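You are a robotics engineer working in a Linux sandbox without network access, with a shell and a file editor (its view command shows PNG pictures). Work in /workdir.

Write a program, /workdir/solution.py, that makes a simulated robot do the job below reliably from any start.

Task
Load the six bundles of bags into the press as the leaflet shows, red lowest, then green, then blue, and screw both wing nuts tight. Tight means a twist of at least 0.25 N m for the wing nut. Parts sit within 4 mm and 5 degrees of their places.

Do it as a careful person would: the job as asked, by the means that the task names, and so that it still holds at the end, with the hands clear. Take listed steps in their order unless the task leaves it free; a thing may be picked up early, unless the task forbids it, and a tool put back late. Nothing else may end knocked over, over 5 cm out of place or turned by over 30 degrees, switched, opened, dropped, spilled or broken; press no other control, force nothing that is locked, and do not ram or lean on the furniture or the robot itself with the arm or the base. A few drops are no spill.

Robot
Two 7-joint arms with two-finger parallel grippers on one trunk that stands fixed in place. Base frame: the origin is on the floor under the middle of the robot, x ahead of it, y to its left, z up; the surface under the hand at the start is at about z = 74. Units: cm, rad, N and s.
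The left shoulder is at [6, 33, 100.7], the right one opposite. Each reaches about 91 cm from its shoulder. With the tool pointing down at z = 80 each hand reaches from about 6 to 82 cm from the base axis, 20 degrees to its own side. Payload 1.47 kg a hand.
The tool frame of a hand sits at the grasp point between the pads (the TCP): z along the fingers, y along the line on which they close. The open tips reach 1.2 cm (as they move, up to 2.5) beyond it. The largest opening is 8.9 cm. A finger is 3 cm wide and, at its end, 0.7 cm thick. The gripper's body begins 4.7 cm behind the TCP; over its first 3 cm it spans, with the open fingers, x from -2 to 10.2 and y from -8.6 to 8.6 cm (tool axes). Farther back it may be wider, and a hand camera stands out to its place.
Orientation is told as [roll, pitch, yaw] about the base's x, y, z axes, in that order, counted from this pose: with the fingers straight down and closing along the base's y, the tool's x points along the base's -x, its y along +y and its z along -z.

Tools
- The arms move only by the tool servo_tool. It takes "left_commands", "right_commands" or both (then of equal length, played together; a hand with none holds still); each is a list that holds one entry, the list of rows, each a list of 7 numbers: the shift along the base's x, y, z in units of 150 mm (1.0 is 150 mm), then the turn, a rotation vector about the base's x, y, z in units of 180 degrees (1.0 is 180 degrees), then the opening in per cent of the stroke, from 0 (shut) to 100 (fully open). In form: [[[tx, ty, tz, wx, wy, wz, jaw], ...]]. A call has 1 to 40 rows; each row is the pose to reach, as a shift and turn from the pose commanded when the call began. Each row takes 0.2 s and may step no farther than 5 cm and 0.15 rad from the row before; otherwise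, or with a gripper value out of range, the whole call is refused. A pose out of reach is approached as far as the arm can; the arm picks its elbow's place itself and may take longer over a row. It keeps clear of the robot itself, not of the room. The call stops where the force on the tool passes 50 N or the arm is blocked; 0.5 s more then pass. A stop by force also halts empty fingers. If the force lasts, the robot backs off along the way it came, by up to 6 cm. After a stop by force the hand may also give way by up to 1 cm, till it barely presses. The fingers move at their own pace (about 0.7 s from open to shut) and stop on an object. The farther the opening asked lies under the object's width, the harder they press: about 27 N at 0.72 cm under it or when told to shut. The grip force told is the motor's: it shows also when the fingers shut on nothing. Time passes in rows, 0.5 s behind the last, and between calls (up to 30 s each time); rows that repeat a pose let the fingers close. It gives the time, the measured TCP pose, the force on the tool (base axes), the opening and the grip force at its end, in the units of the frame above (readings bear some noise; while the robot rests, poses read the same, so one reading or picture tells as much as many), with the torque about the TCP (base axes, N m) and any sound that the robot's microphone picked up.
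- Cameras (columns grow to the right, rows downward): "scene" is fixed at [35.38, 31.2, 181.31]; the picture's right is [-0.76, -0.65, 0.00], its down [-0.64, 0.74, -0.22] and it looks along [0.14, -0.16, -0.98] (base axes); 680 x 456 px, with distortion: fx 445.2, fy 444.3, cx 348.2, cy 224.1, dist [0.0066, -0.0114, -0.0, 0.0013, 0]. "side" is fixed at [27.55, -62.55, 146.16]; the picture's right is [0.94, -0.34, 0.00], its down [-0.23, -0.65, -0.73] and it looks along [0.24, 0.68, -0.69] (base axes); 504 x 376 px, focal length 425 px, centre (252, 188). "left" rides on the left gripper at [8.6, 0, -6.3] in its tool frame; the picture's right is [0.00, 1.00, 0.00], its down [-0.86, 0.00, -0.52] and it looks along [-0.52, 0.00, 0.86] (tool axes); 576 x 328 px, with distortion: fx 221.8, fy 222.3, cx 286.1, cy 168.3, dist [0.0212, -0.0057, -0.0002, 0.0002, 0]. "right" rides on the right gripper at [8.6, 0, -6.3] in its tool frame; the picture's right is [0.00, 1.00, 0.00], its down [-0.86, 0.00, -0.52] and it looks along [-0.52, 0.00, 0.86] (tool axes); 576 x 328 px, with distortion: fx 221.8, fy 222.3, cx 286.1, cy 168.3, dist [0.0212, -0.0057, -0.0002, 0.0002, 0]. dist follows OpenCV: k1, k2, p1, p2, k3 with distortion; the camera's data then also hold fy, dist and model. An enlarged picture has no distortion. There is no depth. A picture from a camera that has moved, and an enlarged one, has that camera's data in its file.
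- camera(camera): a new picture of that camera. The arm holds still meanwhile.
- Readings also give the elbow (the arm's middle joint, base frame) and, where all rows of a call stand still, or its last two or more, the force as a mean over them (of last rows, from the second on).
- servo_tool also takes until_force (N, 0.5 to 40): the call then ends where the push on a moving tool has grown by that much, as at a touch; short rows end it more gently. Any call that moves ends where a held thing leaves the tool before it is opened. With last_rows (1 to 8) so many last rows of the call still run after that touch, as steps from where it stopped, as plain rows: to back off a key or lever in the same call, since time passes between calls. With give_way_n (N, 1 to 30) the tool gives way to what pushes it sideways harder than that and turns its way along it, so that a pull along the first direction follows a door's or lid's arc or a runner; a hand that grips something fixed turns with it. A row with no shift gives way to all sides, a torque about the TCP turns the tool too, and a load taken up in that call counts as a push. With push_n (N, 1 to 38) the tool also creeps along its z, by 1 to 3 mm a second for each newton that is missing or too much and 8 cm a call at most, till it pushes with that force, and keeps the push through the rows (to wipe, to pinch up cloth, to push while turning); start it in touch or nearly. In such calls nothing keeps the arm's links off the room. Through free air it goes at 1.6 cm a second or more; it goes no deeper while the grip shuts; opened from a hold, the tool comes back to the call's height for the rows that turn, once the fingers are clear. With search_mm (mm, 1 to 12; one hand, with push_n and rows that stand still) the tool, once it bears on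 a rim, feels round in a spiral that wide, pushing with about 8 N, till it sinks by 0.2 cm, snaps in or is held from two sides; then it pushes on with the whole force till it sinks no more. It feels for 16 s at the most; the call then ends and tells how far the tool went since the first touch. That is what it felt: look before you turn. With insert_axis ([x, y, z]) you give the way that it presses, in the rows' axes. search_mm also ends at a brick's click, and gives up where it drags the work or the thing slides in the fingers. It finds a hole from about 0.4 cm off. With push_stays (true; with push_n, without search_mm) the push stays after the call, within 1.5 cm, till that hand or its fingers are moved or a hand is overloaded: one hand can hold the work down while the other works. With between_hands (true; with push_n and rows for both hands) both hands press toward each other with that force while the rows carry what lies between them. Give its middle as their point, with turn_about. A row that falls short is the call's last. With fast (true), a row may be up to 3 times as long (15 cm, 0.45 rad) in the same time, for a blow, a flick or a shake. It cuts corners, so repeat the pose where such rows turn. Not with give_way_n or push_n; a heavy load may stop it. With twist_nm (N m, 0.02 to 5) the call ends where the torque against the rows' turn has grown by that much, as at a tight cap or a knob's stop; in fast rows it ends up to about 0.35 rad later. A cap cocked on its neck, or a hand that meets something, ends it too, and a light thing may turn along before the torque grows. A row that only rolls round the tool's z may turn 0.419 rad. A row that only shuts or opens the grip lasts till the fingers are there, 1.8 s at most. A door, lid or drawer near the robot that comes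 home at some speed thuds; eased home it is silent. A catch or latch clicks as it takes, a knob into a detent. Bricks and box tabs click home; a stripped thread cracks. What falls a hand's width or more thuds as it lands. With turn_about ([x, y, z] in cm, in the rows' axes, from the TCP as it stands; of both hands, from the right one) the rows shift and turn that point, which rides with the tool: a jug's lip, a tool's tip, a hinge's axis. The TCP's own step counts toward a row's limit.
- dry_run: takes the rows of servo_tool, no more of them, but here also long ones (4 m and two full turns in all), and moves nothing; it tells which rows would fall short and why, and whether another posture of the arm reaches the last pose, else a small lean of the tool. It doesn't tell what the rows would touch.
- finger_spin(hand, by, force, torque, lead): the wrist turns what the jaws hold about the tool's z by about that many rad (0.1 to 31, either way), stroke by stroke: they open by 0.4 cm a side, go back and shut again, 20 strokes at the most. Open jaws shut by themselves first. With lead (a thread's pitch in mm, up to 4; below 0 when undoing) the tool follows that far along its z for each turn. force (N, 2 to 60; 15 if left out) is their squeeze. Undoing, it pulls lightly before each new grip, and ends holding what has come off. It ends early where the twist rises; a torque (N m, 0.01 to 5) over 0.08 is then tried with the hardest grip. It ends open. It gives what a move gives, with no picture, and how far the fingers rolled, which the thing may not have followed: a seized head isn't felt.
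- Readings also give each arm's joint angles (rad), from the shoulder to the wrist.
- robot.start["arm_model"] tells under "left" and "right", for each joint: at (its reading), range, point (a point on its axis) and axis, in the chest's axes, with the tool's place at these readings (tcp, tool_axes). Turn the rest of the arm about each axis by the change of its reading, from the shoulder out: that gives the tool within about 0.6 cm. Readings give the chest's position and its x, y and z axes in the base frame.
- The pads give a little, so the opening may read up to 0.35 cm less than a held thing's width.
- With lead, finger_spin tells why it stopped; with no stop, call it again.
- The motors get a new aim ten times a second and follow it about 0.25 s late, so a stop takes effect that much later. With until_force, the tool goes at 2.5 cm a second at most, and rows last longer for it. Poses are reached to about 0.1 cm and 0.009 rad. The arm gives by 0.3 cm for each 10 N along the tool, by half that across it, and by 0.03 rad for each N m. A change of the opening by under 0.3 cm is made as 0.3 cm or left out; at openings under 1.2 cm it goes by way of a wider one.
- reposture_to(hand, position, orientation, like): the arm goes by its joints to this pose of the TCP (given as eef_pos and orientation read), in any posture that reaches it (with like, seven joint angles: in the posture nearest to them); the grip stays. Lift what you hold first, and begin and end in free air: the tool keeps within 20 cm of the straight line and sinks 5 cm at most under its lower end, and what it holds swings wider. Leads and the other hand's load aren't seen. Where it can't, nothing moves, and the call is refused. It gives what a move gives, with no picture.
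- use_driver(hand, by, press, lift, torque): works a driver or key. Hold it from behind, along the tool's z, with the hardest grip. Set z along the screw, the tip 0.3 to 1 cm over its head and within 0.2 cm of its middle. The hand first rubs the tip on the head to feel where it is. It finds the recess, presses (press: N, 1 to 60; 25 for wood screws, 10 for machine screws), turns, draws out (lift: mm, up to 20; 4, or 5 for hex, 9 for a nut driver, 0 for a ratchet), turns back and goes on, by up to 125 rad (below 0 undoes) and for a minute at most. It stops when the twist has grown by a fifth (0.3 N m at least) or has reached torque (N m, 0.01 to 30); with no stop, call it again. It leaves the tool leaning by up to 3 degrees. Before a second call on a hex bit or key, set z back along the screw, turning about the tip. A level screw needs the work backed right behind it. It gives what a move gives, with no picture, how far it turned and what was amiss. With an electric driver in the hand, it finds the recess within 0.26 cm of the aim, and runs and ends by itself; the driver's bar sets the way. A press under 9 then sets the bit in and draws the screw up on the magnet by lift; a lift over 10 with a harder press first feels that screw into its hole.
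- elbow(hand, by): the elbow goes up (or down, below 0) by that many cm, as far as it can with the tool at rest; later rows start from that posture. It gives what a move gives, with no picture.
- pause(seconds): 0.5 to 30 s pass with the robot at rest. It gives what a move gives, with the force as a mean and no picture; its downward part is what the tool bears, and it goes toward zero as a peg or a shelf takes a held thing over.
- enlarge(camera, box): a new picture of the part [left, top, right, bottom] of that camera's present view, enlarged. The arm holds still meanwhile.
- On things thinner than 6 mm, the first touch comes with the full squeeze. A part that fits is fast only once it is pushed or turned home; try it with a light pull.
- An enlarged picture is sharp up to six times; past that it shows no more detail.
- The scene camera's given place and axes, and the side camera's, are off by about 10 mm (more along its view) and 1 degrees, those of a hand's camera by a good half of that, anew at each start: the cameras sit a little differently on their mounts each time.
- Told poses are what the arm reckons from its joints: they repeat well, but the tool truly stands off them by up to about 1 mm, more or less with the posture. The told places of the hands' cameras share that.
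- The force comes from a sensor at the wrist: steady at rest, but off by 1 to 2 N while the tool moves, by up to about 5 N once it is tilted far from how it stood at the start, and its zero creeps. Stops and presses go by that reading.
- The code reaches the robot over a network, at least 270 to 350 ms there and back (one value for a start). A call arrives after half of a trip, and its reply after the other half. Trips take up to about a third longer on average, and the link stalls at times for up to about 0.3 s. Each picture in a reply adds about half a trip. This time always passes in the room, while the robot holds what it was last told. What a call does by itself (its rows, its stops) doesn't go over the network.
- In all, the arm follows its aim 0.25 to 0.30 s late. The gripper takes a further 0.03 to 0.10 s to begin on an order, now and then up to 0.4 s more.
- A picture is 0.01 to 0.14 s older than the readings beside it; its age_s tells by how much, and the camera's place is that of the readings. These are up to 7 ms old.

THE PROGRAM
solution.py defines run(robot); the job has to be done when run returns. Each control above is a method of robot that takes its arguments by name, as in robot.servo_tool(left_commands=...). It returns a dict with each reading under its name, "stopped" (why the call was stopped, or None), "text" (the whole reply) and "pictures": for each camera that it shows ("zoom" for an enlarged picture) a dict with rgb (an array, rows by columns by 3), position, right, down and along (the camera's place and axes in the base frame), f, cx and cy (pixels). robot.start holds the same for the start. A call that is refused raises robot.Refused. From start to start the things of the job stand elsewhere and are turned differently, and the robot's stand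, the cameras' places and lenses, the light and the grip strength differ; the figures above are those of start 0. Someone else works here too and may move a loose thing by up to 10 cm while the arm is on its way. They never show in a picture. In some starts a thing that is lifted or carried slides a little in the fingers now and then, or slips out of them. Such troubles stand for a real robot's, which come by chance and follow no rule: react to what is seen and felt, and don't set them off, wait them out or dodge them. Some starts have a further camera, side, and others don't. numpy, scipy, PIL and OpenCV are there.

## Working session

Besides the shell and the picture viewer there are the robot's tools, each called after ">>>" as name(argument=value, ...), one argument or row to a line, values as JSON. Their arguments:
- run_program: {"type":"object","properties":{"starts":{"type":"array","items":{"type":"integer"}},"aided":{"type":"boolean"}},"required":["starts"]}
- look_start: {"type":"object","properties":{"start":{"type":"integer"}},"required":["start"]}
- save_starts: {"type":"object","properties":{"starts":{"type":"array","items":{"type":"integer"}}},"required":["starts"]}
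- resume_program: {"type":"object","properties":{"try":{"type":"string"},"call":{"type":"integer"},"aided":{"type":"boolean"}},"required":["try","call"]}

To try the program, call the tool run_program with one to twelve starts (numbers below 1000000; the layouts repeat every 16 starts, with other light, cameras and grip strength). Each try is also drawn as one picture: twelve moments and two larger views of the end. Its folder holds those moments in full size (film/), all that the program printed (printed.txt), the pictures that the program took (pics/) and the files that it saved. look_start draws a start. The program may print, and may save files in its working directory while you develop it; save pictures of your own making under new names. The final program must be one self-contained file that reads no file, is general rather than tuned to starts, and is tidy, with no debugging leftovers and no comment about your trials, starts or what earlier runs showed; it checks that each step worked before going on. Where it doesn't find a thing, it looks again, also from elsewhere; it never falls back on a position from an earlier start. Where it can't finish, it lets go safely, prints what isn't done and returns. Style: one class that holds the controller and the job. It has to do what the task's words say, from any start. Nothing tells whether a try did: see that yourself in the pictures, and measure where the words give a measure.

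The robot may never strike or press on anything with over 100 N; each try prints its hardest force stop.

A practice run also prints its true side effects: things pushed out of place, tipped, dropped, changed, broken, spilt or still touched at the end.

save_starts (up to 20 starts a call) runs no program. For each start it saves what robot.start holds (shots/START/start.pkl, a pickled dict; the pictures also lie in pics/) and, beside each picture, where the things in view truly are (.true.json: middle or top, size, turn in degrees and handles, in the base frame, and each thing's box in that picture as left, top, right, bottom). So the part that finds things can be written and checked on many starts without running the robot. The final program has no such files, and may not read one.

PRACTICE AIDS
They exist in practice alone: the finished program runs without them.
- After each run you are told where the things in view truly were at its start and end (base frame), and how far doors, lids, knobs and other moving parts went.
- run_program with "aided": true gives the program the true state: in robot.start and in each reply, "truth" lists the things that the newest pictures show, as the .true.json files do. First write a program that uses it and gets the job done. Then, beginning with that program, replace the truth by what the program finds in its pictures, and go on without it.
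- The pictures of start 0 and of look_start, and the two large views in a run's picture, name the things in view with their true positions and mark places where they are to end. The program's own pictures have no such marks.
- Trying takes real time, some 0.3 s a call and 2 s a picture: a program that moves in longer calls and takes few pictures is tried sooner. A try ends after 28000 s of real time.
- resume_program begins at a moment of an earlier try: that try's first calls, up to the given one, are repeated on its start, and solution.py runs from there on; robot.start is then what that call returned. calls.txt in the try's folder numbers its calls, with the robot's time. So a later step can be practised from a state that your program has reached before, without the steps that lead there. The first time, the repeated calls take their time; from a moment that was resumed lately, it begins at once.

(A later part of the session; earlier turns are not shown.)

```bash
cd /workdir; cat src/c_arm.py src/d_see.py
```

```text
# ---------------------------------------------------------------- arm kinematics, many postures at once

HAND_DOWN = np.diag([-1.0, 1.0, -1.0])
STRAIGHT_ELBOW = 0.4
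BALLS = np.array([      # they cover the arm: link, place from the shoulder (ahead, outward, up) and radius
    (2, 0, 0, 19, 5), (2, 5.3, 7, 29.3, 6), (2, 5.3, -1, 29.3, 6), (3, -2.5, 7, 36.5, 5.5), (3, -2.5, 0, 37, 5.5),
    (3, -2.5, 0, 46, 5), (4, -2.5, 5, 54, 4.5), (4, -2.5, 6.5, 62.5, 4.5), (4, -2.5, 0, 63.5, 5.5),
    (5, -10.1, 0, 65, 5.5), (5, -10.1, 0, 71, 4.8)])


def reading(reply, side):
    return frame(reply[f"{side}_eef_pos"], Rotation.from_euler("xyz", reply[f"{side}_orientation"]).as_matrix() @ HAND_DOWN)


def joint_chain(start, side):
    """The arm's axes, joints, tool and covering balls in the base frame, with all joints at zero."""
    told = start["arm_model"][side]
    chest = frame(start["chest position"], Rotation.from_matrix(np.transpose(start["chest axes"])).as_matrix())
    axes = np.array(told["axis"], float) @ chest[:3, :3].T
    tool = frame(told["tcp"], Rotation.from_matrix(np.transpose(told["tool_axes"])).as_matrix())
    chain = Record(axes=axes / np.linalg.norm(axes, axis=1)[:, None], points=apply(chest, told["point"]),
                   tool=chest @ tool, limits=np.array(told["range"], float).T)
    chain.tool, chain.axes, chain.points, _ = (values[0] for values in forward(chain, -np.array([told["at"]])))
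    chain.balls = chain.points[0] + BALLS[:, 1:4] * (1, np.sign(chain.points[0, 1]), 1)
    return chain


def forward(chain, angles):
    """The tool poses, each joint's axis and a point on it, and how each link has moved."""
    cross = np.cross(np.eye(3), chain.axes[:, None])
    angles = angles[..., None, None]
    turns = np.eye(3) + np.sin(angles) * cross + (1 - np.cos(angles)) * (cross @ cross)
    links = np.tile(np.eye(4), (len(angles), 7, 1, 1))
    links[..., :3, :3], links[..., :3, 3] = turns, chain.points - (turns @ chain.points[..., None])[..., 0]
    for joint in range(1, 7):
        links[:, joint] = links[:, joint - 1] @ links[:, joint]
    axes, points = ((links[..., :3, :3] @ vectors[..., None])[..., 0] for vectors in (chain.axes, chain.points))
    return links[:, 6] @ chain.tool, axes, points + links[..., :3, 3], links


def arm_balls(chain, angles):
    links = forward(chain, angles)[3][:, BALLS[:, 0].astype(int)]
    return (links[..., :3, :3] @ chain.balls[..., None])[..., 0] + links[..., :3, 3]


def pursue(chain, angles, goals, steps, swing=None):
    """Move toward the goals by least joint motion, as the servo does. Gives the angles and who has arrived.

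    With `swing`, the upper arm's roll also seeks that angle and the forearm's its middle.
    """
    for step in range(steps + 1):
        poses, axes, points, _ = forward(chain, angles)
        miss = np.c_[(goals - poses)[:, :3, 3] / 100, turn_of(goals[:, :3, :3] @ poses[:, :3, :3].transpose(0, 2, 1))]
        if step == steps:
            return angles, np.abs(miss).max(1) < 0.002
        slopes = np.concatenate([np.cross(axes, poses[:, None, :3, 3] - points) / 100, axes], 2)
        pull = np.zeros((len(angles), 7, 1))
        if swing is not None and step < steps - 3:
            pull[:, 2, 0], pull[:, 4, 0] = 0.6 * (swing - angles[:, 2]), -0.12 * angles[:, 4]
        rows = slopes.transpose(0, 2, 1)
        change = pull + slopes @ np.linalg.solve(rows @ slopes + 1e-4 * np.eye(6), miss[..., None] - rows @ pull)
        angles = angles + change[..., 0] / np.maximum(1, np.abs(change).max(1) / 0.4)
        angles[:, 3] = np.maximum(angles[:, 3], STRAIGHT_ELBOW + 0.15)


def postures(chain, goals, swing=0.0):
    """An elbow-up posture for each goal, and whether it reaches that."""
    out = goals[:, :3, 3] - 25 * goals[:, :3, 2] - chain.points[0]
    angles = np.tile([0, 0.1, 0, 1.6, 0, 1.1, 0], (len(goals), 1))
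    straight_ahead = forward(chain, angles[:1])[0][0, :3, 3] - chain.points[0]
    angles[:, 0] = wrap(bearing(out.T) - bearing(straight_ahead)) * np.sign(chain.axes[0, 2])
    poses = forward(chain, angles)[0]
    rest = Rotation.from_matrix(poses[:, :3, :3].transpose(0, 2, 1) @ goals[:, :3, :3]).as_quat()
    angles[:, 6] = wrap(2 * np.arctan2(rest[:, 2], rest[:, 3])) * roll_sense(chain)
    angles, arrived = pursue(chain, angles, goals, 24, swing)
    angles[:, 6] = wrap(angles[:, 6])
    return angles, arrived


def roll_sense(chain):
    """Whether the last joint turns the tool about its z (1) or the other way (-1)."""
    return np.sign(chain.axes[6] @ chain.tool[:3, 2])


def strain(chain, angles):
    """A cost for postures near a joint's end, a stretched elbow or a straight wrist; infinite if too near."""
    room = np.minimum(angles - chain.limits[0], chain.limits[1] - angles).min(-1)
    bend = angles[..., 3] - STRAIGHT_ELBOW
    cost = (4 * np.maximum(0, 0.45 - room) + 4 * np.maximum(0, 0.7 - bend)
            + 4 * np.maximum(0, 0.35 - np.abs(angles[..., 5])) + 0.5 * angles[..., 2] ** 2 + 0.2 * angles[..., 4] ** 2)
    return np.where((room > 0.12) & (bend > 0.28), cost, np.inf)


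# ---------------------------------------------------------------- finding things by colour

CELL = 0.25
TABLE_RGB = np.array([125, 78, 58])
COLOURS = {             # ranges of hue (degrees), saturation and value, once the table has its usual colour
    "table": ((7, 24.5), (0.24, 0.76), (35, 195)),
    "wood": ((24.5, 50), (0.25, 0.68), (85, 255)),
    "yellow": ((28, 62), (0.55, 1), (90, 255)),
    "brass": ((22, 62), (0.6, 1), (50, 255)),
    "glint": ((26, 75), (0.12, 1), (150, 255)),
    "red": ((-20, 9), (0.48, 1), (70, 255)),
    "green": ((95, 152), (0.3, 1), (50, 255)),
    "teal": ((150, 195), (0.22, 1), (60, 255)),
    "blue": ((205, 245), (0.42, 1), (60, 255)),
    "slate": ((175, 265), (0.05, 0.42), (45, 200)),
    "black": ((0, 360), (0, 0.3), (0, 88)),
    "white": ((0, 360), (0, 0.24), (95, 255)),
}


def colour_gain(rgb):
    """The factors for red, green and blue that give the table in this picture its usual colour."""
    pixels = rgb.reshape(-1, 3).astype(float)
    red, green, blue = pixels.T
    table = (red > 1.3 * green) & (red < 2.3 * green) & (green > 0.95 * blue) & (green < 1.7 * blue) & (red > 35)
    return TABLE_RGB / np.median(pixels[table], 0) if table.mean() > 0.02 else np.ones(3)


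def camera_pose(picture):
    axes = np.c_[picture["right"], picture["down"], picture["along"]]
    return frame(picture["position"], Rotation.from_matrix(axes).as_matrix())


def make_view(picture, pose, gain, blockers=()):
    """A picture without distortion, with its camera's pose and the (shape, pose) things that block its sight."""
    rgb, focal = picture["rgb"], np.array([picture["f"], picture.get("fy", picture["f"])])
    centre = np.array([picture["cx"], picture["cy"]]) - 0.5
    if picture.get("dist") is not None:
        lens = np.array([[focal[0], 0, centre[0]], [0, focal[1], centre[1]], [0, 0, 1]])
        maps = cv2.initUndistortRectifyMap(lens, np.array(picture["dist"], float), None, lens, rgb.shape[1::-1], cv2.CV_32FC1)
        rgb = cv2.remap(rgb, *maps, cv2.INTER_CUBIC, borderMode=cv2.BORDER_REPLICATE)
    smooth = cv2.GaussianBlur(rgb, (0, 0), 0.6)
    balanced = np.where(smooth.min(2, keepdims=True) > 235, 255, np.minimum(smooth * gain, 255))
    hue, saturation, value = cv2.split(cv2.cvtColor(balanced.astype(np.float32), cv2.COLOR_RGB2HSV))
    masks = {name: ((hue - hues[0]) % 360 <= hues[1] - hues[0]) & (saturation >= saturations[0])
             & (saturation <= saturations[1]) & (value >= values[0]) & (value <= values[1])
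             for name, (hues, saturations, values) in COLOURS.items()}
    masks["brass"] |= masks["glint"] | (smooth.max(2) > 245)
    view = Record(rgb=rgb, focal=focal, centre=centre, pose=pose, masks=masks, blockers=list(blockers))
    masks["open"] = ~covered(view, blockers, 0.3)
    masks["bare"] = ndimage.binary_opening(masks["table"], np.ones((5, 5))) & masks["open"]
    return view


def covered(view, things, margin):
    """The pixels within `margin` of any of the (shape, pose) things."""
    mask = np.zeros(view.rgb.shape[:2], np.uint8)
    for shape, pose in things:
        for corners in shape.hulls:
            corners = apply(pose, corners)
            depth = apply(inverse(view.pose), corners)[:, 2]
            if (depth > 1).sum() > 2:
                hull = cv2.convexHull(project(view, corners[depth > 1]).round().astype(np.int32))
                cv2.fillConvexPoly(mask, hull, 1)
                cv2.polylines(mask, [hull], True, 1, int(np.clip(2 * margin * view.focal[0] / depth.max(), 1, 60)))
    return mask > 0


def sampled(mask, pixels):
    return cv2.remap(mask.astype(np.float32), pixels.astype(np.float32), None, cv2.INTER_LINEAR)


def level_grid(low, high, z, cell):
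    x, y = np.meshgrid(np.arange(low[0], high[0], cell), np.arange(low[1], high[1], cell), indexing="ij")
    return np.dstack([x, y, np.full(x.shape, z)])


def beside(shape, pose, points, margin):
    """Which points lie within the margin of a level shape's box, as seen from above."""
    return near_box(shape, apply(inverse(pose), np.where(UP, apply(pose, shape.middle), points)), margin)


def from_above(views, names, grid):
    """How much each cell has each colour, mostly by the view that looks straightest down on it."""
    sums, total = dict.fromkeys(names, 0), 1e-9
    for view in views:
        ray, pixels = view.pose[:3, 3] - grid, project(view, grid)
        weight = sampled(view.masks["open"], pixels) * (ray[..., 2] ** 2 / (ray ** 2).sum(2)) ** 5
        total = total + weight
        for name in sums:
            sums[name] = sums[name] + weight * sampled(view.masks[name], pixels)
    return {name: (sums[name] / total).astype(np.float32) for name in names}


@lru_cache(None)
def stencils(name, lying, yaw):
    """Weights over the cells in and around a part: where its colour is, its rim, and a bundle's white flanks."""
    shape, rest = KINDS[name].shape, ON_ITS_SIDE[name] if lying else UPRIGHT
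    size = np.ceil(min(shape.radius + 1.5, 14) / CELL) * CELL
    grid = level_grid((-size, -size), (size + CELL / 2,) * 2, 0, CELL)
    local = apply(flat(0, 0, 0, -yaw), grid.reshape(-1, 3))
    heights = (0.95,) if lying else (0.2, 0.6, 1.5)
    depth = np.min([distances(shape, apply(inverse(rest), local + UP * z)) for z in heights], 0)
    inside = (depth < 0).reshape(grid.shape[:2])
    away = ndimage.distance_transform_edt(~inside) * CELL
    band = (np.abs(local[:, 0]) < 1.25).reshape(inside.shape)
    bore = (np.hypot(local[:, 0], local[:, 1]) < 0.6).reshape(inside.shape)
    regions = [inside & band, (away > 0.3) & (away < 1.3), inside & ~band] if "bundle" in name else \
        [inside & ~(bore & (not lying)), (away > 0.3) & (away < 1.3)]
    return [region.astype(np.float32) / region.sum() for region in regions]


def spot(views, name, floor, low, high, lying=False, things=()):
    """Where, between two corners and beside the known things, such a part may rest: (score, pose), best first."""
    part, rest = KINDS[name], ON_ITS_SIDE[name] if lying else UPRIGHT
    margin = min(part.shape.radius, 12.5) + 1.5
    grid = level_grid(np.subtract(low[:2], margin), np.add(high[:2], margin), floor + part.level, CELL)
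    maps = from_above(views, (part.colour, "white", "table"), grid)
    allowed = ((grid[..., :2] >= low[:2]) & (grid[..., :2] <= high[:2])).all(2)
    for shape, pose in things:
        there = beside(shape, pose, grid, 0.2)
        maps["table"][there] = 1
        if name != "washer" or shape is not KINDS["strip"].shape:
            maps[part.colour][there] *= 0.3
    turns = 1 if name in ("buffer", "washer") and not lying else 36
    yaws = np.arange(turns) / turns * (2 * np.pi if name == "nut" and lying else np.pi)
    scores = []
    for yaw in yaws:
        inside, rim, *flanks = stencils(name, lying, yaw)
        score = cv2.filter2D(maps[part.colour], -1, inside) * (1 - cv2.filter2D(maps[part.colour], -1, rim))
        if flanks:
            score *= np.minimum(1, 0.3 + cv2.filter2D(maps["white"], -1, flanks[0]))
        elif part.shape.radius < 4:
            score *= np.minimum(1, 0.3 + cv2.filter2D(maps["table"], -1, rim)) ** 2
        scores.append(score)
    best, which, found = np.max(scores, 0) * allowed, np.argmax(scores, 0), []
    while best.max() > 0.25 and len(found) < 6:
        cell = np.unravel_index(best.argmax(), best.shape)
        place = flat(*grid[cell][:2], floor, yaws[which[cell]])
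        found.append((float(best[cell]), place @ rest))
        best[beside(part.shape, place @ rest, grid, 0.4 * part.shape.size[:2].min())] = 0
    return found


# ---------------------------------------------------------------- the room

ROOM_LOW, ROOM_HIGH = np.array([10, -90]), np.array([116, 90])


def table_edges(views, z):
    """The table's far, left, right and near edge, as rows of outward normal and offset."""
    grid = level_grid(ROOM_LOW, ROOM_HIGH, z, CELL)
    seen = np.max([sampled(view.masks["bare"], project(view, grid)) for view in views], 0) > 0.5
    labels, _ = ndimage.label(ndimage.binary_opening(seen, np.ones((8, 8))))
    sizes = np.bincount(labels[labels > 0])
    table = (labels > 0) & (sizes[labels] > 0.02 * sizes.max())
    border = grid[table & ~ndimage.binary_erosion(table)]

    def edges_at(askew):
        normals = np.array([heading(askew + quarter * np.pi / 2) for quarter in (0, 1, 3, 2)])
        return np.c_[normals, (border @ normals.T).max(0)]

    return max(map(edges_at, np.arange(-20, 20, 0.2) * DEG),
               key=lambda edges: np.exp(2 * (border @ edges[:, :3].T - edges[:, 3])).sum())


def clutter_field(views, things, edges, z):
    """Each 1 cm cube's distance to whatever else stands on the table: free is what a ray to the table passes.

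    What reaches back to the far wall is taken to lean on it, as the leaflets do.
    """
    grid = level_grid(ROOM_LOW, ROOM_HIGH, z, 1.0)
    free, seen = np.zeros((*grid.shape[:2], 36), bool), False
    for view in views:
        seen = seen | (sampled(view.masks["open"], project(view, grid)) > 0.5)
        for height in range(min(36, int(view.pose[2, 3] - z - 3))):
            free[..., height] |= sampled(view.masks["bare"], project(view, grid + UP * height)) > 0.5
    heights = np.where(free.any(2), free.argmax(2), np.where(seen, 36, 18))
    heights[(grid @ edges[:, :3].T > edges[:, 3] - 2).any(2)] = 0
    for shape, pose in things:
        heights[beside(shape, pose, grid, 1.0)] = 0
    heights = ndimage.grey_closing(ndimage.grey_opening(heights, (3, 3)), (4, 4))
    leaning = np.cumprod(((heights > 0) | (grid @ edges[0, :3] > edges[0, 3] - 6))[::-1], 0)[::-1]
    heights = np.where(leaning, np.minimum(heights, 1.5 + 1.8 * np.cumsum(leaning, 0)), heights)
    solid = np.arange(70) < heights[..., None]
    return ndimage.distance_transform_edt(~solid) - 0.5 if solid.any() else np.full(solid.shape, 99.0)
```

```bash
cd /workdir; cat src/e_base.py
```

```text
# ---------------------------------------------------------------- the controller and the job

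TABLE = 74.0
HIGH = 104.0            # the hands travel no lower than this
HOVER = 8.0             # from this far above its place a hand looks and then feels its way down
EASY = 5.0              # a way that costs less is neither cramped nor strained
SIDES = ("left", "right")
RESTS = {               # how the small parts may rest: height over the table, and whether on their side
    "washer": [(PEG, False), (0, False)], "buffer": [(0, False), (0, True)], "nut": [(0, True), (0, False)]}
SWINGS = {"left": (0, -0.5, -1, 0.5, 1), "right": (0, -0.6, 0.6)}       # rolls of the upper arm to choose from


def cheapest(options):
    """Of (least cost, function that works out a plan), the plan that is about the cheapest; None if none is good."""
    best = Record(cost=np.inf)
    for bound, work_out in sorted(options, key=lambda option: option[0]):
        if not bound + 0.5 < best.cost:
            break
        best = min(best, work_out(), key=lambda plan: plan.cost)
    return best if best.cost < np.inf else None


class Mishap(Exception):
    """A step did not go as it should have."""


class PressLoader:
    def __init__(self, robot):
        self.robot, self.state = robot, robot.start
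        self.arms = [Record(side=side, chain=joint_chain(robot.start, side), opening=OPEN, load=None, grip=None, way=None,
                            mount=inverse(reading(robot.start, side)) @ camera_pose(robot.start["pictures"][side]),
                            gain=colour_gain(robot.start["pictures"][side]["rgb"])) for side in SIDES]
        self.parts, self.stack, self.bed = [], [], None
        self.edges, self.clutter = None, None

    # ------------------------------------------------------------ readings and plain moves

    def pose(self, arm):
        return reading(self.state, arm.side)

    def angles(self, arm):
        return np.array(self.state[f"{arm.side}_joint angles"])

    def gap(self, arm):
        return self.state[f"{arm.side}_finger_gap"]

    def play(self, arm, steps, **options):
        """Run rows of (shift, turn, opening). Tells whether a guard among the options ended them."""
        rows = [[*(np.asarray(shift) / 15), *(np.asarray(twist) / np.pi), np.clip(100 * opening / OPEN, 0, 100)]
                for shift, twist, opening in steps]
        self.state = self.robot.servo_tool(**{f"{arm.side}_commands": [np.array(rows).tolist()]}, **options)
        arm.opening = steps[-1][2]
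        if self.state["stopped"] and not options:
            raise Mishap(self.state["stopped"])
        return bool(self.state["stopped"])

    def move(self, arm, goal, pace=3.5, **options):
        start = self.pose(arm)
        shift, twist = (goal - start)[:3, 3], turn_of(goal[:3, :3] @ start[:3, :3].T)
        count = min(40, int(max(np.linalg.norm(shift) / pace, np.linalg.norm(twist) / 0.12)) + 1)
        return self.play(arm, [(shift * row / count, twist * row / count, arm.opening)
                               for row in range(1, count + 1)], **options)

    def lift(self, arm, height, **options):
        return self.move(arm, shifted(self.pose(arm), UP * height), **options)

    def set_opening(self, arm, opening):
        if abs(opening - arm.opening) > 0.01:
            self.play(arm, [(np.zeros(3), np.zeros(3), opening)] * 2)

    def look(self, arm, at=None, zoom=1.0):
        """A view from the arm's camera, enlarged around a point if one is given."""
        hand = self.pose(arm)
        blockers = [(gripper(round(self.gap(arm), 1)).in_view, hand)]
        if at is None:
            return make_view(self.robot.camera(camera=arm.side)["pictures"][arm.side], hand @ arm.mount, arm.gain, blockers)
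        whole = self.robot.start["pictures"][arm.side]
        size = np.array(whole["rgb"].shape[1::-1])
        middle = project(Record(pose=hand @ arm.mount, focal=whole["f"], centre=size / 2), at)
        corner = np.clip(middle - size / zoom / 2, 0, size - size / zoom)
        box = np.r_[corner, corner + size / zoom].astype(int).tolist()
        return make_view(self.robot.enlarge(camera=arm.side, box=box)["pictures"]["zoom"], hand @ arm.mount, arm.gain, blockers)

    # ------------------------------------------------------------ keeping clear

    def things(self, *but):
        """The shapes and poses of the parts whose places are known, except those in a hand or named."""
        but = [*but, *(arm.load for arm in self.arms)]
        return [(KINDS[part.name].shape, part.pose) for part in self.parts if not any(part is other for other in but)]

    def room_around(self, points):
        """How far the points are from the walls and from the clutter."""
        room = (self.edges[:3, 3] - points @ self.edges[:3, :3].T).min(-1)
        if self.clutter is None:
            return room
        cubes = np.moveaxis(points - (*ROOM_LOW, TABLE), -1, 0)
        return np.minimum(room, ndimage.map_coordinates(self.clutter, cubes, order=1, mode="nearest"))

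    def clearances(self, shape, pose, things):
        """How far a shape stays from the table, from the room, and from each of the things that are near."""
        points, middle = apply(pose, shape.points), apply(pose, shape.middle)
        found = [points[:, 2].min() - TABLE, self.room_around(points).min()]
        for other, place in things:
            back = inverse(place)
            if distances(other, apply(back, middle[None]))[0] < shape.radius + 2:
                ours, theirs = apply(back, points), apply(inverse(pose) @ place, other.points)
                found.append(min(distances(other, ours[near_box(other, ours, 2.5)]).min(initial=9),
                                 distances(shape, theirs[near_box(shape, theirs, 2.5)]).min(initial=9)))
        return np.array(found)

    def arm_clearance(self, arm, path, things):
        """How far the arm's links stay from the room and the things, at each posture of a path."""
        balls = arm_balls(arm.chain, path)
        room = np.minimum(self.room_around(balls), balls[..., 2] - TABLE)
        for shape, pose in things:
            room = np.minimum(room, distances(shape, apply(inverse(pose), balls.reshape(-1, 3))).reshape(room.shape))
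        return (room - BALLS[:, 4]).min(1)

    def hand_risk(self, hand, opening, things):
        """A cost for how near the hand comes to anything at this pose; infinite if too near."""
        shapes = gripper(round(opening, 1))
        body = self.clearances(shapes.body, hand, things)
        if body.min() < 0.45:
            return np.inf
        fingers = self.clearances(shapes.fingers, hand, things)
        return 2 * np.maximum(0, 0.7 - fingers[1:]).sum() + np.maximum(0, 2 - body).sum() if fingers.min() > 0.04 else np.inf

    # ------------------------------------------------------------ planning ways

    def follow(self, arm, angles, waypoints, counts):
        """The postures that the servo will pass on its way through the poses, for many ways at once."""
        path, arrived = [angles], np.ones(len(angles), bool)
        for start, end, count in zip(waypoints, waypoints[1:], counts):
            twist = turn_of(end[:, :3, :3] @ start[:, :3, :3].transpose(0, 2, 1))
            for share in np.arange(1, count + 1) / count:
                goals = start + share * (end - start)
                goals[:, :3, :3] = Rotation.from_rotvec(share * twist).as_matrix() @ start[:, :3, :3]
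                angles, there = pursue(arm.chain, angles, goals, 3)
                path.append(angles)
                arrived &= there
        path = np.stack(path, 1)
        jerk = np.abs(np.diff(path, axis=1)).max((1, 2))
        cost = strain(arm.chain, path).max(1) + 5 * np.maximum(0, jerk - 0.2)
        return path, np.where(arrived, cost, np.inf)

    def descents(self, arm, goals, rise, asides):
        """For each goal, ways down to it from travelling height: the postures along them and their costs."""
        inward = (arm.chain.points[0] - goals[:, :3, 3]) * (1, 1, 0)
        inward /= np.linalg.norm(inward, axis=1)[:, None]
        hovers = goals.copy()
        hovers[:, 2, 3] += rise
        lookouts = hovers.copy()
        lookouts[:, :3, 3] += asides
        variants = list(product(SWINGS[arm.side], (0, 4, 9)))
        paths, costs = np.zeros((len(goals), len(variants), 13, 7)), np.full((len(goals), len(variants)), np.inf)
        which, variant = np.nonzero(postures(arm.chain, goals)[1][:, None] & np.ones(len(variants), bool))
        if len(which):
            swings, pulls = np.array(variants)[variant].T
            highs = lookouts[which]
            highs[:, :3, 3] += pulls[:, None] * inward[which]
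            highs[:, 2, 3] = np.maximum(highs[:, 2, 3], HIGH)
            angles, reached = postures(arm.chain, highs, swings)
            path, cost = self.follow(arm, angles, [highs, lookouts[which], hovers[which], goals[which]], (5, 2, 5))
            paths[which, variant], costs[which, variant] = path, np.where(reached, cost + 0.04 * pulls, np.inf)
        return paths, costs

    def way_finder(self, arm, goals, rise, opening, things, load=None, asides=0):
        """The least costs that the goals may have, and a function that gives a goal's true cost and clear way."""
        _, first, index = np.unique(goals.reshape(-1, 16).round(2) + 0.0, axis=0, return_index=True, return_inverse=True)
        goals, asides, index = goals[first], (np.zeros((len(goals), 3)) + asides)[first], index.ravel()
        paths, costs = self.descents(arm, goals, rise, asides)

        def risk_along(hands):
            worst = 0
            for hand in hands:
                worst = max(worst, self.hand_risk(hand, opening, things)) if worst < np.inf else worst
            return worst

        @lru_cache(None)
        def clear_way(number, grip):
            best, goal = Record(cost=np.inf), goals[number]
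            risk = self.hand_risk(goal, opening, things)
            if risk < np.inf:
                risk += risk_along(shifted(goal, UP * height) for height in np.linspace(0, rise, int(rise / 2) + 1)[1:])
            for variant in np.argsort(costs[number]):
                cost, path = costs[number, variant] + risk, paths[number, variant]
                if not cost < best.cost:
                    break
                room = self.arm_clearance(arm, path, things).min()
                cost += 0.5 * max(0, 4 - room)
                if room > 1.2 and cost < best.cost:
                    hands = forward(arm.chain, path[:6])[0]
                    cost += risk_along(hands[::-1])
                    if cost < best.cost and (load is None or all(
                            self.clearances(load, hand @ np.reshape(grip, (4, 4)), things).min() > 0.8 for hand in hands)):
                        best = Record(cost=cost, path=path, high=hands[0], goal=goal, rise=rise, aside=asides[number])
            return best

        def way(number, grip=UPRIGHT):
            return clear_way(index[number], tuple(grip.ravel().round(2)))

        return costs.min(1)[index], way

    def hand_room(self, arm, path):
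        """How far the hand and its load stay from everything, the other hand too, at each posture of a path."""
        things, shapes, room = self.things(), gripper(round(self.gap(arm), 1)), []
        other, = (self.pose(each)[:3, 3] for each in self.arms if each is not arm)
        for hand in forward(arm.chain, path)[0]:
            carried = [(KINDS[arm.load.name].shape, hand @ arm.grip)] if arm.load else []
            room.append(min(np.linalg.norm(hand[:3, 3] - other) - 20, *(self.clearances(shape, pose, things).min()
                            for shape, pose in [(shapes.fingers, hand), (shapes.body, hand), *carried])))
        return np.array(room)

    def travel(self, arm, end):
        """Go by the joints to a posture at travelling height, by way of another if the direct way isn't clear."""
        start, things = self.angles(arm), self.things()
        middle, random = (start + end) / 2, np.random.default_rng(0)
        vias = start + random.uniform(0, 1, (400, 1)) * (end - start) + random.normal(0, 0.25, (400, 7)) * (1, 1, 1, 1, 0, 1, 0)
        vias = np.r_[[middle], vias[np.isfinite(strain(arm.chain, vias))]]
        paths = np.concatenate([np.linspace(start, vias, 12, axis=1), np.linspace(vias, end, 12, axis=1)[:, 1:]], 1)
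        room = self.arm_clearance(arm, paths.reshape(-1, 7), things).reshape(paths.shape[:2])
        lack = np.maximum(0, np.minimum(2.5, np.linspace(room[0, 0], room[0, -1], 23)) - room)
        sunk = room.min(1) < min(1.2, room[0, 0] - 0.1, room[0, -1] - 0.1)
        costs = np.linalg.norm(np.diff(paths, axis=1)[..., :6], axis=2).sum(1) + lack.max(1) + 10 * sunk
        costs[0] -= 0.7
        needed = min(2, self.hand_room(arm, np.array([start, end])).min() - 0.3)
        for number in np.argsort(costs)[:40]:
            if room[number].min() > min(1.2, room[0, 0] - 0.5) and self.hand_room(arm, paths[number]).min() > needed:
                stations = [vias[number], end] if number else [end]
                break
        else:
            raise Mishap("there is no clear way")
        for station in stations:
            goal = forward(arm.chain, station[None])[0][0]
            orientation = Rotation.from_matrix(goal[:3, :3] @ HAND_DOWN).as_euler("xyz")
            self.state = self.robot.reposture_to(hand=arm.side, position=goal[:3, 3].tolist(),
                                                 orientation=orientation.tolist(), like=station.tolist())
            if self.state["stopped"]:
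                raise Mishap(self.state["stopped"])

    def travel_to_any(self, arm, goals, costs):
        """Go to the cheapest of these poses that the arm can take up in the clear. Tells whether there was one."""
        ways, things = [], self.things()
        for swing in SWINGS[arm.side]:
            angles, reached = postures(arm.chain, np.array(goals), swing)
            room = self.arm_clearance(arm, angles, things)
            cost = costs + strain(arm.chain, angles) + 0.5 * np.maximum(0, 4 - room)
            ways += [(cost[n], angles[n], goals[n]) for n in np.flatnonzero(reached & (room > 1.5) & np.isfinite(cost))]
        for _, angles, goal in sorted(ways, key=lambda way: way[0]):
            if self.clearances(gripper(OPEN).body, goal, things).min() > 2.5:
                self.travel(arm, angles)
                return True
        return False

    def park(self, arm):
        shoulder = arm.chain.points[0]
        if np.linalg.norm((self.pose(arm)[:3, 3] - shoulder)[:2]) > 28:
            shares = np.array([1.15, 1, 0.85, 0.7])
            self.travel_to_any(arm, [frame((30, shoulder[1] * share, 110), tool_axes(0)) for share in shares], -3 * shares)

    def make_room_for(self, arm):
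        for other in self.arms:
            if other is not arm:
                self.park(other)

    # ------------------------------------------------------------ getting to know the cell

    def view_of(self, arm, point, distance):
        """A view from travelling height, as straight down on the point as the arm can give; None if it can't."""
        out = bearing(point - arm.chain.points[0])
        goals, costs = [], []
        for side, lean in product(np.arange(-3, 4) * 30 * DEG, np.array([15, 31, 45, 58]) * DEG):
            axes = tool_axes(out + side, lean)
            sight = axes @ arm.mount[:3, 2]
            goal = frame(point + sight * distance / sight[2] - axes @ arm.mount[:3, 3], axes)
            goals.append(shifted(goal, UP * max(0, HIGH + 1 - goal[2, 3])))
            costs.append(3 * np.arccos(-sight[2]) + 0.3 * abs(side))
        self.make_room_for(arm)
        self.set_opening(arm, OPEN)
        return self.look(arm) if self.travel_to_any(arm, goals, np.array(costs)) else None

    def calibrate(self, arm, views):
        """Find how the camera sits on the hand from views of the bed, and put the views right."""
        shape = KINDS["bed"].shape
        marks = np.array([(x, y, 2) for x in (-10, 10) for y in (-5, 5)] + [(x, 0, ROD_TOP) for x in (-ROD, ROD)])
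        hands = [view.pose @ inverse(arm.mount) for view in views]
        for doubt in (1.0, 0.4):
            seen, near = [], self.bed.pose[:3, 3]
            for view, hand in zip(views, hands):
                for _, guess in spot([view], "bed", TABLE, near - 4, near + 4)[:1]:
                    found = fit([view], shape, guess, doubt * np.array([0.5, 0.5, 1, DEG, DEG, 2.5 * DEG]), searches=(1, 0.5, 0.2))
                    if found.support > 0.7 and found.points > 600:
                        local = inverse(view.pose) @ found.pose
                        seen.append((hand @ arm.mount, local, (25 / np.linalg.norm(local[:3, 3])) ** 2))
            if len(seen) < 3:
                raise Mishap("the bed can't be measured")

            def changed(x):
                return frame(x[:3], turn(x[3:6])), self.bed.pose @ flat(x[6], x[7], 0, x[8])

            def misses(x):
                change, bed = changed(x)
                pairs = [(camera @ change @ local, weight) for camera, local, weight in seen]
                return np.r_[np.concatenate([weight * (apply(pose, marks * np.sign(pose[:3, 0] @ bed[:3, 0]) ** np.array([1, 1, 0]))
                                                       - apply(bed, marks)).ravel() for pose, weight in pairs]), 0.03 * x[:3], 2 * x[3:6]]

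            change, self.bed.pose = changed(least_squares(misses, np.zeros(9), loss="soft_l1", f_scale=0.1).x)
            arm.mount = arm.mount @ change
            for view, hand in zip(views, hands):
                view.pose = hand @ arm.mount

    def first_look(self, arm):
        """Find the bed and calibrate the arm's camera on it."""
        shoulder, views = arm.chain.points[0], []
        for x, share in ((50, 0.55), (68, 0.1), (68, 0.8)):
            views += filter(None, [self.view_of(arm, np.array([x, shoulder[1] * share, TABLE]), 47)])
            beds = spot(views, "bed", TABLE, (25, -70), (100, 70))
            if self.bed is None and beds and beds[0][0] > 0.55:
                self.bed = Record(name="bed", pose=beds[0][1], seat=UPRIGHT)
                self.parts, self.stack = [self.bed], [self.bed]
            if self.bed:
                break
        else:
            raise Mishap("the press bed is nowhere to be seen")
        out = self.bed.pose[:3, 3] - shoulder
        place = shoulder + heading(bearing(out)) * min(np.hypot(*out[:2]), 61)
        for side in np.array([-140, -50, 50, 140]) * DEG:
            if self.travel_to_any(arm, [frame((*place[:2], HIGH), tool_axes(bearing(out) + side))], np.zeros(1)):
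                views.append(self.look(arm))
        self.calibrate(arm, views)
        return views

    def survey(self):
        """Calibrate both cameras, and learn where the walls, the parts and all other things are."""
        pictures = self.robot.start["pictures"].values()
        self.edges = table_edges([make_view(each, camera_pose(each), colour_gain(each["rgb"])) for each in pictures], TABLE)
        self.edges[:, 3] -= 4
        views = []
        for arm, inner in zip(self.arms, (1, 2)):
            views += self.first_look(arm)
            self.edges[inner] = table_edges(views, TABLE)[inner]
            outer = np.sign(arm.chain.points[0, 1]) * min(self.edges[inner, 3] - 11, 42)
            for x, y in ((74, 0.3 * outer), (79, outer)):
                views += filter(None, [self.view_of(arm, np.array([x, y, TABLE]), 40)])
        self.edges = table_edges(views, TABLE)
        for name in KINDS:
            self.take_stock(name, views)
        self.clutter = clutter_field(views, self.things(), self.edges, TABLE)
        return views

    def resting(self, name, pose, views, blockers):
        """Fit a part that rests near this pose to the better of the two nearest views."""
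        shape = KINDS[name].shape
        middle = apply(pose, shape.middle)
        views = [view for view in views if in_sight(view, middle[None], view.blockers)[0]]
        views.sort(key=lambda view: np.linalg.norm(view.pose[:3, 3] - middle))
        spread = [0.35, 0.35, 0.05, 0.2 * DEG, 0.2 * DEG, (3 if shape.radius > 4 else 10) * DEG]
        fits = [fit([view], shape, pose, spread, blockers=blockers) for view in views[:2]]
        return max(fits, key=lambda each: each.support * each.points ** 0.3, default=Record(support=0.0, points=0))

    def take_stock(self, name, views, low=(18, -75), high=(100, 70)):
        """Add the missing parts of this kind that the views show between two corners."""
        def missing():
            return KINDS[name].count - sum(part.name == name for part in self.parts)

        strips = [part for part in self.parts if part.name == "strip"]
        found = []
        for height, lying in RESTS.get(name, [(0, False)]) if missing() else ():
            for score, guess in spot(views, name, TABLE + height, low, high, lying, self.things()):
                if name == "washer" and strips and (height == PEG) != beside(KINDS["strip"].shape, strips[0].pose, guess[:3, 3], 0):
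                    continue
                seen = self.resting(name, guess, views, self.things())
                if score * seen.support ** 2 > 0.4:
                    found.append((score * seen.support ** 2, seen.pose))
        for _, pose in sorted(found, key=lambda each: -each[0]):
            middle = apply(pose, KINDS[name].shape.middle)
            if missing() and all(np.linalg.norm(middle - apply(part.pose, KINDS[name].shape.middle)) > 2.5
                                 for part in self.parts if part.name == name):
                self.parts.append(Record(name=name, pose=pose, seat=None))
```

```bash
cd /workdir; cat src/f_plan.py; cat dev/p1.py dev/fake.py dev/dev_common.py dev/r1.py dev/util.py dev/build.sh
```

```text
    # ------------------------------------------------------------ choosing what to carry, how and where

    def loose(self, name=None):
        return [part for part in self.parts if part.seat is None and part.name != "strip" and name in (None, part.name)]

    def seat_place(self, seat, threaded):
        """A place in the press: `seat` is the part's pose in the bed's frame."""
        rise = ROD_TOP + 2.5 - seat[2, 3] if threaded else HOVER
        return Record(pose=self.bed.pose @ seat, seat=seat, threaded=threaded, rise=rise, cost=0.0)

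    def table_places(self, part):
        """A few free places on the table, handy for both arms, where the part may wait."""
        shape, things, places, chosen = KINDS[part.name].shape, self.things(part), [], []
        rest, later = ON_ITS_SIDE[part.name] if lies(part.pose) else UPRIGHT, sum(self.things_when_due(part), [])
        handy, along = self.bed.pose[:3, 3] - (14, 0, 0), bearing(self.bed.pose[:3, 0])
        points = level_grid((30, -40), (66, 50), TABLE, 3).reshape(-1, 3)
        for point in points[np.argsort(np.linalg.norm(points - handy, axis=1))]:
            if len(chosen) < 3 and all(np.linalg.norm(point - other) > 11 for other in chosen + [part.pose[:3, 3]]):
                here = []
                for angle in np.arange(8) * np.pi / 4:
                    pose = flat(*point, along + angle) @ rest
                    if self.clearances(shape, pose, things)[1:].min() > 2.2:
                        here.append(Record(pose=pose, seat=None, threaded=False, rise=HOVER,
                                           cost=0.05 * np.linalg.norm(point - handy) + abs(np.sin(angle))))
                if here and self.pick_cost(part.name, here[0].pose, later, EASY) < EASY:
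                    chosen.append(point)
                    places += here
        return places

    def asides(self, arm, name, goals):
        """How far beside the rods a plate has to hover so that the camera sees their tips."""
        across = self.bed.pose[:3, 1] * {"board": 6, "top board": 6, "beam": 4}.get(name, 0)
        away = -goals[:, :3, 0] - 0.3 * heading(bearing(self.bed.pose[:3, 3] - arm.chain.points[0]))
        return np.sign(away @ across)[:, None] * across

    def carrying_options(self, arm, part, places):
        """Every way for this arm to bring the part to one of the places: (least cost, function that works it out)."""
        shape, things = KINDS[part.name].shape, self.things(part)
        if arm.load is part:
            how, grips, bounds = arm.hold, [arm.grip], np.zeros(1)
        else:
            how = HOLDS[KINDS[part.name].colour, lies(part.pose)]
            hands, costs = grasps(part.pose, how, TABLE)
            bounds, pick = self.way_finder(arm, hands, HOVER, how.width + 1.2, things)
            grips, bounds = [inverse(hand) @ part.pose for hand in hands], bounds + costs
        pairs = [(number, place, place.pose @ inverse(grips[number]))
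                 for number in np.flatnonzero(np.isfinite(bounds)) for place in places]
        pairs = [pair for pair in pairs if pair[2][2, 2] < 0.1]
        if not pairs:
            return []
        goals = np.array([goal for _, _, goal in pairs])
        put_bounds, put = self.way_finder(arm, goals, places[0].rise, how.width + 0.6, things, shape,
                                          self.asides(arm, part.name, goals) * places[0].threaded)

        def work_out(pair):
            number, place, _ = pairs[pair]
            plan = Record(arm=arm, part=part, hold=how, grip=grips[number], place=place, cost=place.cost)
            if arm.load is not part:
                plan.pick = pick(number)
                plan.cost += costs[number] + plan.pick.cost
            if plan.cost < np.inf:
                plan.put = put(pair, plan.grip)
                plan.cost += plan.put.cost
            return plan

        return [(bounds[number] + place.cost + put_bounds[pair], partial(work_out, pair))
                for pair, (number, place, _) in enumerate(pairs)]

    def best_plan(self, parts, places):
        """The best way to bring one of the parts to one of the places; None if there is none."""
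        options = []
        for part, arm in product(parts, self.arms):
            strays = [(KINDS[other.name].shape, other.pose) for other in self.loose() if other is not part]
            free = [place for place in places if self.clearances(KINDS[part.name].shape, place.pose, strays)[2:].min(initial=9) > 0]
            if all(each.load is None for each in self.arms) or arm.load is part:
                options += self.carrying_options(arm, part, free)
        return cheapest(options)

    def pick_cost(self, name, pose, things, limit=np.inf):
        """How hard it would be to pick a part at this pose from among these things; it stops at an easy way."""
        how, best = HOLDS[KINDS[name].colour, lies(pose)], np.inf
        hands, _ = grasps(pose, how, TABLE)
        for arm in sorted(self.arms, key=lambda arm: np.linalg.norm(arm.chain.points[0] - pose[:3, 3])):
            bounds, way = self.way_finder(arm, hands, HOVER, how.width + 1.2, things)
            for number in np.argsort(bounds):
                if bounds[number] < min(best, limit):
                    best = min(best, way(number).cost)
                if best < EASY:
                    return best
        return best

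    def things_when_due(self, part):
        """What will stand about when the part is due: the things beside the press, and the stack so far."""
        names = [layer.name for layer in LAYERS]
        due = len(names) - 1 - names[::-1].index(part.name)
        gone = [other for other in self.loose() if other.name not in names[due:]]
        stack = [(KINDS[layer.name].shape, self.bed.pose @ seat) for layer in LAYERS[:due] for seat in layer.seats]
        return self.things(part, *gone, *self.stack[1:]), stack

    def slides(self, part):
        """Shifts along the table that would let the part be picked up, each with the loose parts in its way."""
        shape, others = KINDS[part.name].shape, [other for other in self.loose() if other is not part]
        fixed = self.things(part, *others)
        home, found = bearing(self.bed.pose[:3, 3] * (0, 1, 0) - part.pose[:3, 3]), []

        def room(things, shift, first):
            steps = np.linspace(0, shift, int(np.linalg.norm(shift)) + 1)
            rooms = [self.clearances(shape, shifted(part.pose, step), things)[first:].min(initial=9) for step in steps]
            return min(rooms) - min(0.6, rooms[0] - 0.1), rooms[-1]

        for length, angle in [(0, 0), *product((2.5, 5, 8, 12, 16), np.array([0, 1, -1, 2, -2, 3, -3, 4, -4]) * 25 * DEG)]:
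            shift = length * heading(home + angle)
            if room(fixed, shift, 1)[0] > 0:
                rooms = [room([(KINDS[other.name].shape, other.pose)], shift, 2) for other in others]
                blockers = [other for other, (under_way, at_end) in zip(others, rooms) if under_way < 0 or at_end < 1.2]
                found.append((length + 15 * len(blockers), shift, blockers))
        for _, shift, blockers in sorted(found, key=lambda each: each[0]):
            if self.pick_cost(part.name, shifted(part.pose, shift), self.things(part, *blockers), EASY) < EASY:
                yield shift, blockers

    def dragging_plan(self, part, shift):
        """How to slide a part with the fingertips pressed on its top; None if there is no way."""
        shape, things = KINDS[part.name].shape, self.things(part)
        top = apply(part.pose, UP * 0.6) + UP * 0.95 if lies(part.pose) else apply(part.pose, UP * shape.size[2])
        hands = np.array([frame(top - tool_axes(side, lean) @ (-1.5 * np.sign(lean), 0, tip(0)), tool_axes(side, lean))
                          for side, lean in product(np.arange(16) * np.pi / 8, np.array([-35, -20, 0, 20, 35, 45, 53]) * DEG)])

        def work_out(arm, way, number):
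            press = way(number)
            if press.cost == np.inf:
                return press
            end = shifted(press.goal, shift)
            waypoints = [pose[None] for pose in (press.goal, end, shifted(end, UP * HOVER), press.high)]
            (path,), (cost,) = self.follow(arm, press.path[-1:], waypoints, (6, 3, 5))
            cost += press.cost + max(self.hand_risk(hand, 0, things) for hand in forward(arm.chain, path)[0])
            return Record(arm=arm, part=part, press=press, shift=shift,
                          cost=cost if self.arm_clearance(arm, path, things).min() > 1.2 else np.inf)

        options = []
        for arm in self.arms:
            bounds, way = self.way_finder(arm, hands, HOVER, 0, things)
            options += [(bound, partial(work_out, arm, way, number)) for number, bound in enumerate(bounds)]
        return cheapest(options)

    def make_way(self, part, waiting=()):
        """Set the part aside, slide it, or do so with a part that is in its way. Tells whether anything was done."""
        effort = self.pick_cost(part.name, part.pose, self.things(part))
        plan = self.best_plan([part], self.table_places(part)) if effort < np.inf else None
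        for shift, blockers in islice(self.slides(part), 0 if plan and effort < EASY else 4):
            if blockers:
                if len(waiting) < 2 and not any(blockers[0] is other for other in waiting) and self.make_way(
                        blockers[0], (*waiting, part)):
                    return True
            elif shift.any() and (drag := self.dragging_plan(part, shift)):
                self.drag(drag)
                return True
        if plan:
            self.carry(plan)
        return bool(plan)

    def free_seats(self, layer):
        return [seat for seat in layer.seats if not any(np.allclose(part.seat[:3, 3], seat[:3, 3]) for part in self.stack)]

    def places_in(self, layer):
        """The free seats of a layer, at every turn that fits."""
        turns = 18 if layer.name in ("buffer", "washer") else 2
        return [self.seat_place(seat @ flat(0, 0, 0, 2 * np.pi * k / turns), "bundle" not in layer.name)
                for seat in self.free_seats(layer) for k in range(turns)]

    def clear_around_press(self):
        """Set aside the parts that the growing stack would put out of reach."""
        for part in self.loose():
            for _ in range(3):
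                others, stack = self.things_when_due(part)
                if np.linalg.norm((part.pose - self.bed.pose)[:2, 3]) > 28:
                    break
                effort = self.pick_cost(part.name, part.pose, others + stack)
                if effort < EASY or effort <= self.pick_cost(part.name, part.pose, others) + 0.5 or not self.make_way(part):
                    break

    def bring(self, parts, places):
        """Carry one of the parts to one of the places, or else do something that makes this easier."""
        plan = self.best_plan(parts, places)
        if (plan and plan.cost < 2 * EASY) or not any(self.make_way(part) for part in ([plan.part] if plan else parts)):
            if not plan:
                raise Mishap(f"there is no way to fetch a {parts[0].name}")
            self.carry(plan)
from util import *
def desc(pl):
    h=pl.pick.goal; lean=np.degrees(np.arcsin(h[2,0]))
    return f"{pl.arm.side[0]}{pl.cost:.1f}/{lean:.0f}"
def short(p): return f'{p.name[:3]}({p.pose[0,3]:.0f},{p.pose[1,3]:.0f})'
def dry(P,out):
    def carry(pl):
        s=short(pl.part); pl.part.pose,pl.part.seat=pl.place.pose,pl.place.seat
        if pl.part.seat is None: out.append(f'[move {s} {desc(pl)}->{short(pl.part)}]')
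        else: P.stack.append(pl.part); out.append(pl.part.name[:3]+' '+desc(pl))
    def drag(pl):
        s=short(pl.part); pl.part.pose=shifted(pl.part.pose,pl.shift); out.append(f'[drag {s} {pl.cost:.1f}->{short(pl.part)}]')
    P.carry,P.drag=carry,drag
if __name__=='__main__':
  for st in sys.argv[1:]:
    P,D=load_world(f'/tmp/world_{st}.pkl'); out=[]; t0=time.time(); dry(P,out)
    P.clear_around_press(); out.append(f'{time.time()-t0:.0f}s')
    for layer in LAYERS[:-1]:
      n=0
      while P.free_seats(layer):
        try:
            n+=1
            if n>7: raise Mishap('loop')
            P.bring(P.loose(layer.name),P.places_in(layer))
        except Mishap as e:
            part=P.loose(layer.name)[0]; out.append(f'**STUCK {short(part)} {e}**'); pc=P.places_in(layer)[0]; part.pose,part.seat=pc.pose,pc.seat; P.stack.append(part)
    print(st,f'{time.time()-t0:.0f}s',' '.join(out),flush=True)
    pickle.dump(dict(world={k:v for k,v in P.__dict__.items() if k not in('robot','carry','drag')},start=D['start']),open(f'/tmp/stacked_{st}.pkl','wb'))
from util import *
class Fake:
    """kinematics-only robot for offline planning tests"""
    class Refused(Exception): pass
    def __init__(s,start,state=None):
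        s.start=start; s.st={k:v for k,v in (state or start).items() if k!='pictures'}; s.ch={k:joint_chain(start,k) for k in SIDES}; s.log=[]
    def put(s,side,q):
        T=forward(s.ch[side],q[None])[0][0]; s.st[side+'_joint angles']=list(q); s.st[side+'_eef_pos']=list(T[:3,3]); s.st[side+'_orientation']=list(Rotation.from_matrix(T[:3,:3]@HAND_DOWN).as_euler('xyz'))
        s.st['stopped']=None; return dict(s.st)
    def reposture_to(s,hand,position,orientation,like):
        s.log.append((hand,np.array(s.st[hand+'_joint angles']),np.array(like))); return s.put(hand,np.array(like))


import pickle, time, traceback, os
np.set_printoptions(precision=2, suppress=True, linewidth=170)
def restore(robot, path):
    D = pickle.load(open(path, 'rb'))
    P = PressLoader.__new__(PressLoader); P.__dict__.update(D['world'])
    now = robot.start
    class Proxy:
        start = D['start']
        def __getattr__(s, k): return getattr(robot, k)
    P.robot = Proxy()
    P.state = robot.pause(seconds=0.5)
    return P
def ft(P, arm): return np.array(P.state[arm.side + '_ft_force']), np.array(P.state[arm.side + '_ft_torque'])


import pickle, time, traceback
def run(robot):
    P = PressLoader(robot); t = time.process_time()
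    try:
        views = P.survey()
    except Exception:
        traceback.print_exc(); return
    print('cpu', round(time.process_time() - t), 'sim', P.state['time_s'], 'views', len(views), 'parts', len(P.parts))
    for v in views: v.masks = None
    d = {k: v for k, v in P.__dict__.items() if k not in ('robot',)}
    d['state'] = {k: v for k, v in d['state'].items() if k != 'pictures'}
    pickle.dump(dict(world=d, views=views, start=dict(robot.start)), open('world.pkl', 'wb'))
import sys,pickle,glob,json,time
sys.path.insert(0,'/tmp/lib')
from sol import *
np.set_printoptions(precision=3,suppress=True,linewidth=170)
def mkv(pic,D=np.eye(4)):
    img=pic['rgb']; fy=pic.get('fy',pic['f'])
    if pic.get('dist') is not None:
        K=np.array([[pic['f'],0,pic['cx']-.5],[0,fy,pic['cy']-.5],[0,0,1]])
        mx,my=cv2.initUndistortRectifyMap(K,np.array(pic['dist'],float),None,K,img.shape[1::-1],cv2.CV_32FC1)
        img=cv2.remap(img,mx,my,cv2.INTER_CUBIC,borderMode=cv2.BORDER_REPLICATE)
    told=frame(pic['position'],Rotation.from_matrix(np.c_[pic['right'],pic['down'],pic['along']]).as_matrix())
    return Record(rgb=img,focal=np.array([pic['f'],fy]),centre=np.array([pic['cx'],pic['cy']])-.5,told=told,pose=told@D,blockers=[])
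def draw(v,items,sc=1,blockers=()):
    im=cv2.resize(v.rgb[:,:,::-1],None,fx=sc,fy=sc,interpolation=cv2.INTER_CUBIC).copy()
    for m,T in items:
        for u in (outline_in_view(v,m,T,np.eye(3),blockers).pixels+.5)*sc:
            im[max(0,int(u[1]-.5)):int(u[1]+1.5),max(0,int(u[0]-.5)):int(u[0]+1.5)]=(255,0,255)
    return im
def grid(ims,cols):
    H=max(i.shape[0] for i in ims); W=max(i.shape[1] for i in ims)
    M=np.zeros(((len(ims)+cols-1)//cols*H,cols*W,3),np.uint8)
    for k,i in enumerate(ims): M[k//cols*H:k//cols*H+i.shape[0],k%cols*W:k%cols*W+i.shape[1]]=i
    return M
def ps(T): return f'{T[:3,3]} {np.degrees(Rotation.from_matrix(T[:3,:3]).as_euler("xyz")).round(2)}'
def p6(T): return f'{T[:3,3]} {np.degrees(turn_of(T[:3,:3])).round(2)}'
NAMES={'press bed':'bed','press board':'board','top board':'top board','press beam':'beam','red banded bundle':'red bundle','green banded bundle':'green bundle','blue banded bundle':'blue bundle','rubber buffer':'buffer','washer':'washer','wing nut':'nut'}
def load_world(path):
    D=pickle.load(open(path,'rb'))
    P=PressLoader.__new__(PressLoader); P.__dict__.update(D['world']); P.robot=Record(start=D.get('start'))
    return P,D
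def top(P,sc=3.6,extra=()):
    H=(P.clutter<0).sum(2)
    im=cv2.applyColorMap(np.clip(H*5,0,255).astype(np.uint8),cv2.COLORMAP_JET); im[H==0]=255
    im=cv2.resize(im[::-1,::-1],None,fx=sc,fy=sc,interpolation=cv2.INTER_NEAREST).copy()
    px=lambda p: np.c_[(ROOM_HIGH[1]-.5-p[:,1])*sc,(ROOM_HIGH[0]-.5-p[:,0])*sc].astype(np.int32)
    col=dict(slate=(120,100,80),wood=(100,170,220),teal=(150,150,0),yellow=(0,210,230),red=(0,0,255),green=(0,170,0),blue=(255,0,0),black=(0,0,0),white=(160,160,160),brass=(0,110,170))
    for p in P.parts:
        for h in KINDS[p.name].shape.hulls: cv2.fillConvexPoly(im,cv2.convexHull(px(apply(p.pose,h))),col[KINDS[p.name].colour])
    for sh,T in extra:
        for h in sh.hulls: cv2.polylines(im,[cv2.convexHull(px(apply(T,h)))],True,(255,0,255))
    for e in P.edges:
        n=e[:3]; t=np.cross(UP,n); a=px(np.array([n*e[3]-200*t,n*e[3]+200*t])); cv2.line(im,tuple(map(int,a[0])),tuple(map(int,a[1])),(0,0,0))
    return im[:,int(20*sc):]
def remask(P,views):
    out=[]
    for k,v in enumerate(views):
        arm=P.arms[getattr(v,'arm',int(k>=len(views)//2))]
        w=make_view(dict(rgb=v.rgb,f=v.focal[0],fy=v.focal[1],cx=v.centre[0]+.5,cy=v.centre[1]+.5),v.pose,arm.gain,v.blockers); out.append(w)
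    return out
#!/bin/bash
# build.sh [extra dev files...]: concatenates src/*.py (+ extras) into solution.py and /tmp/lib/sol.py
cd /workdir; mkdir -p /tmp/lib; cat src/*.py > /tmp/lib/sol.py; cat src/*.py "$@" > solution.py; python -m py_compile solution.py && rm -rf __pycache__ && wc -l solution.py
```

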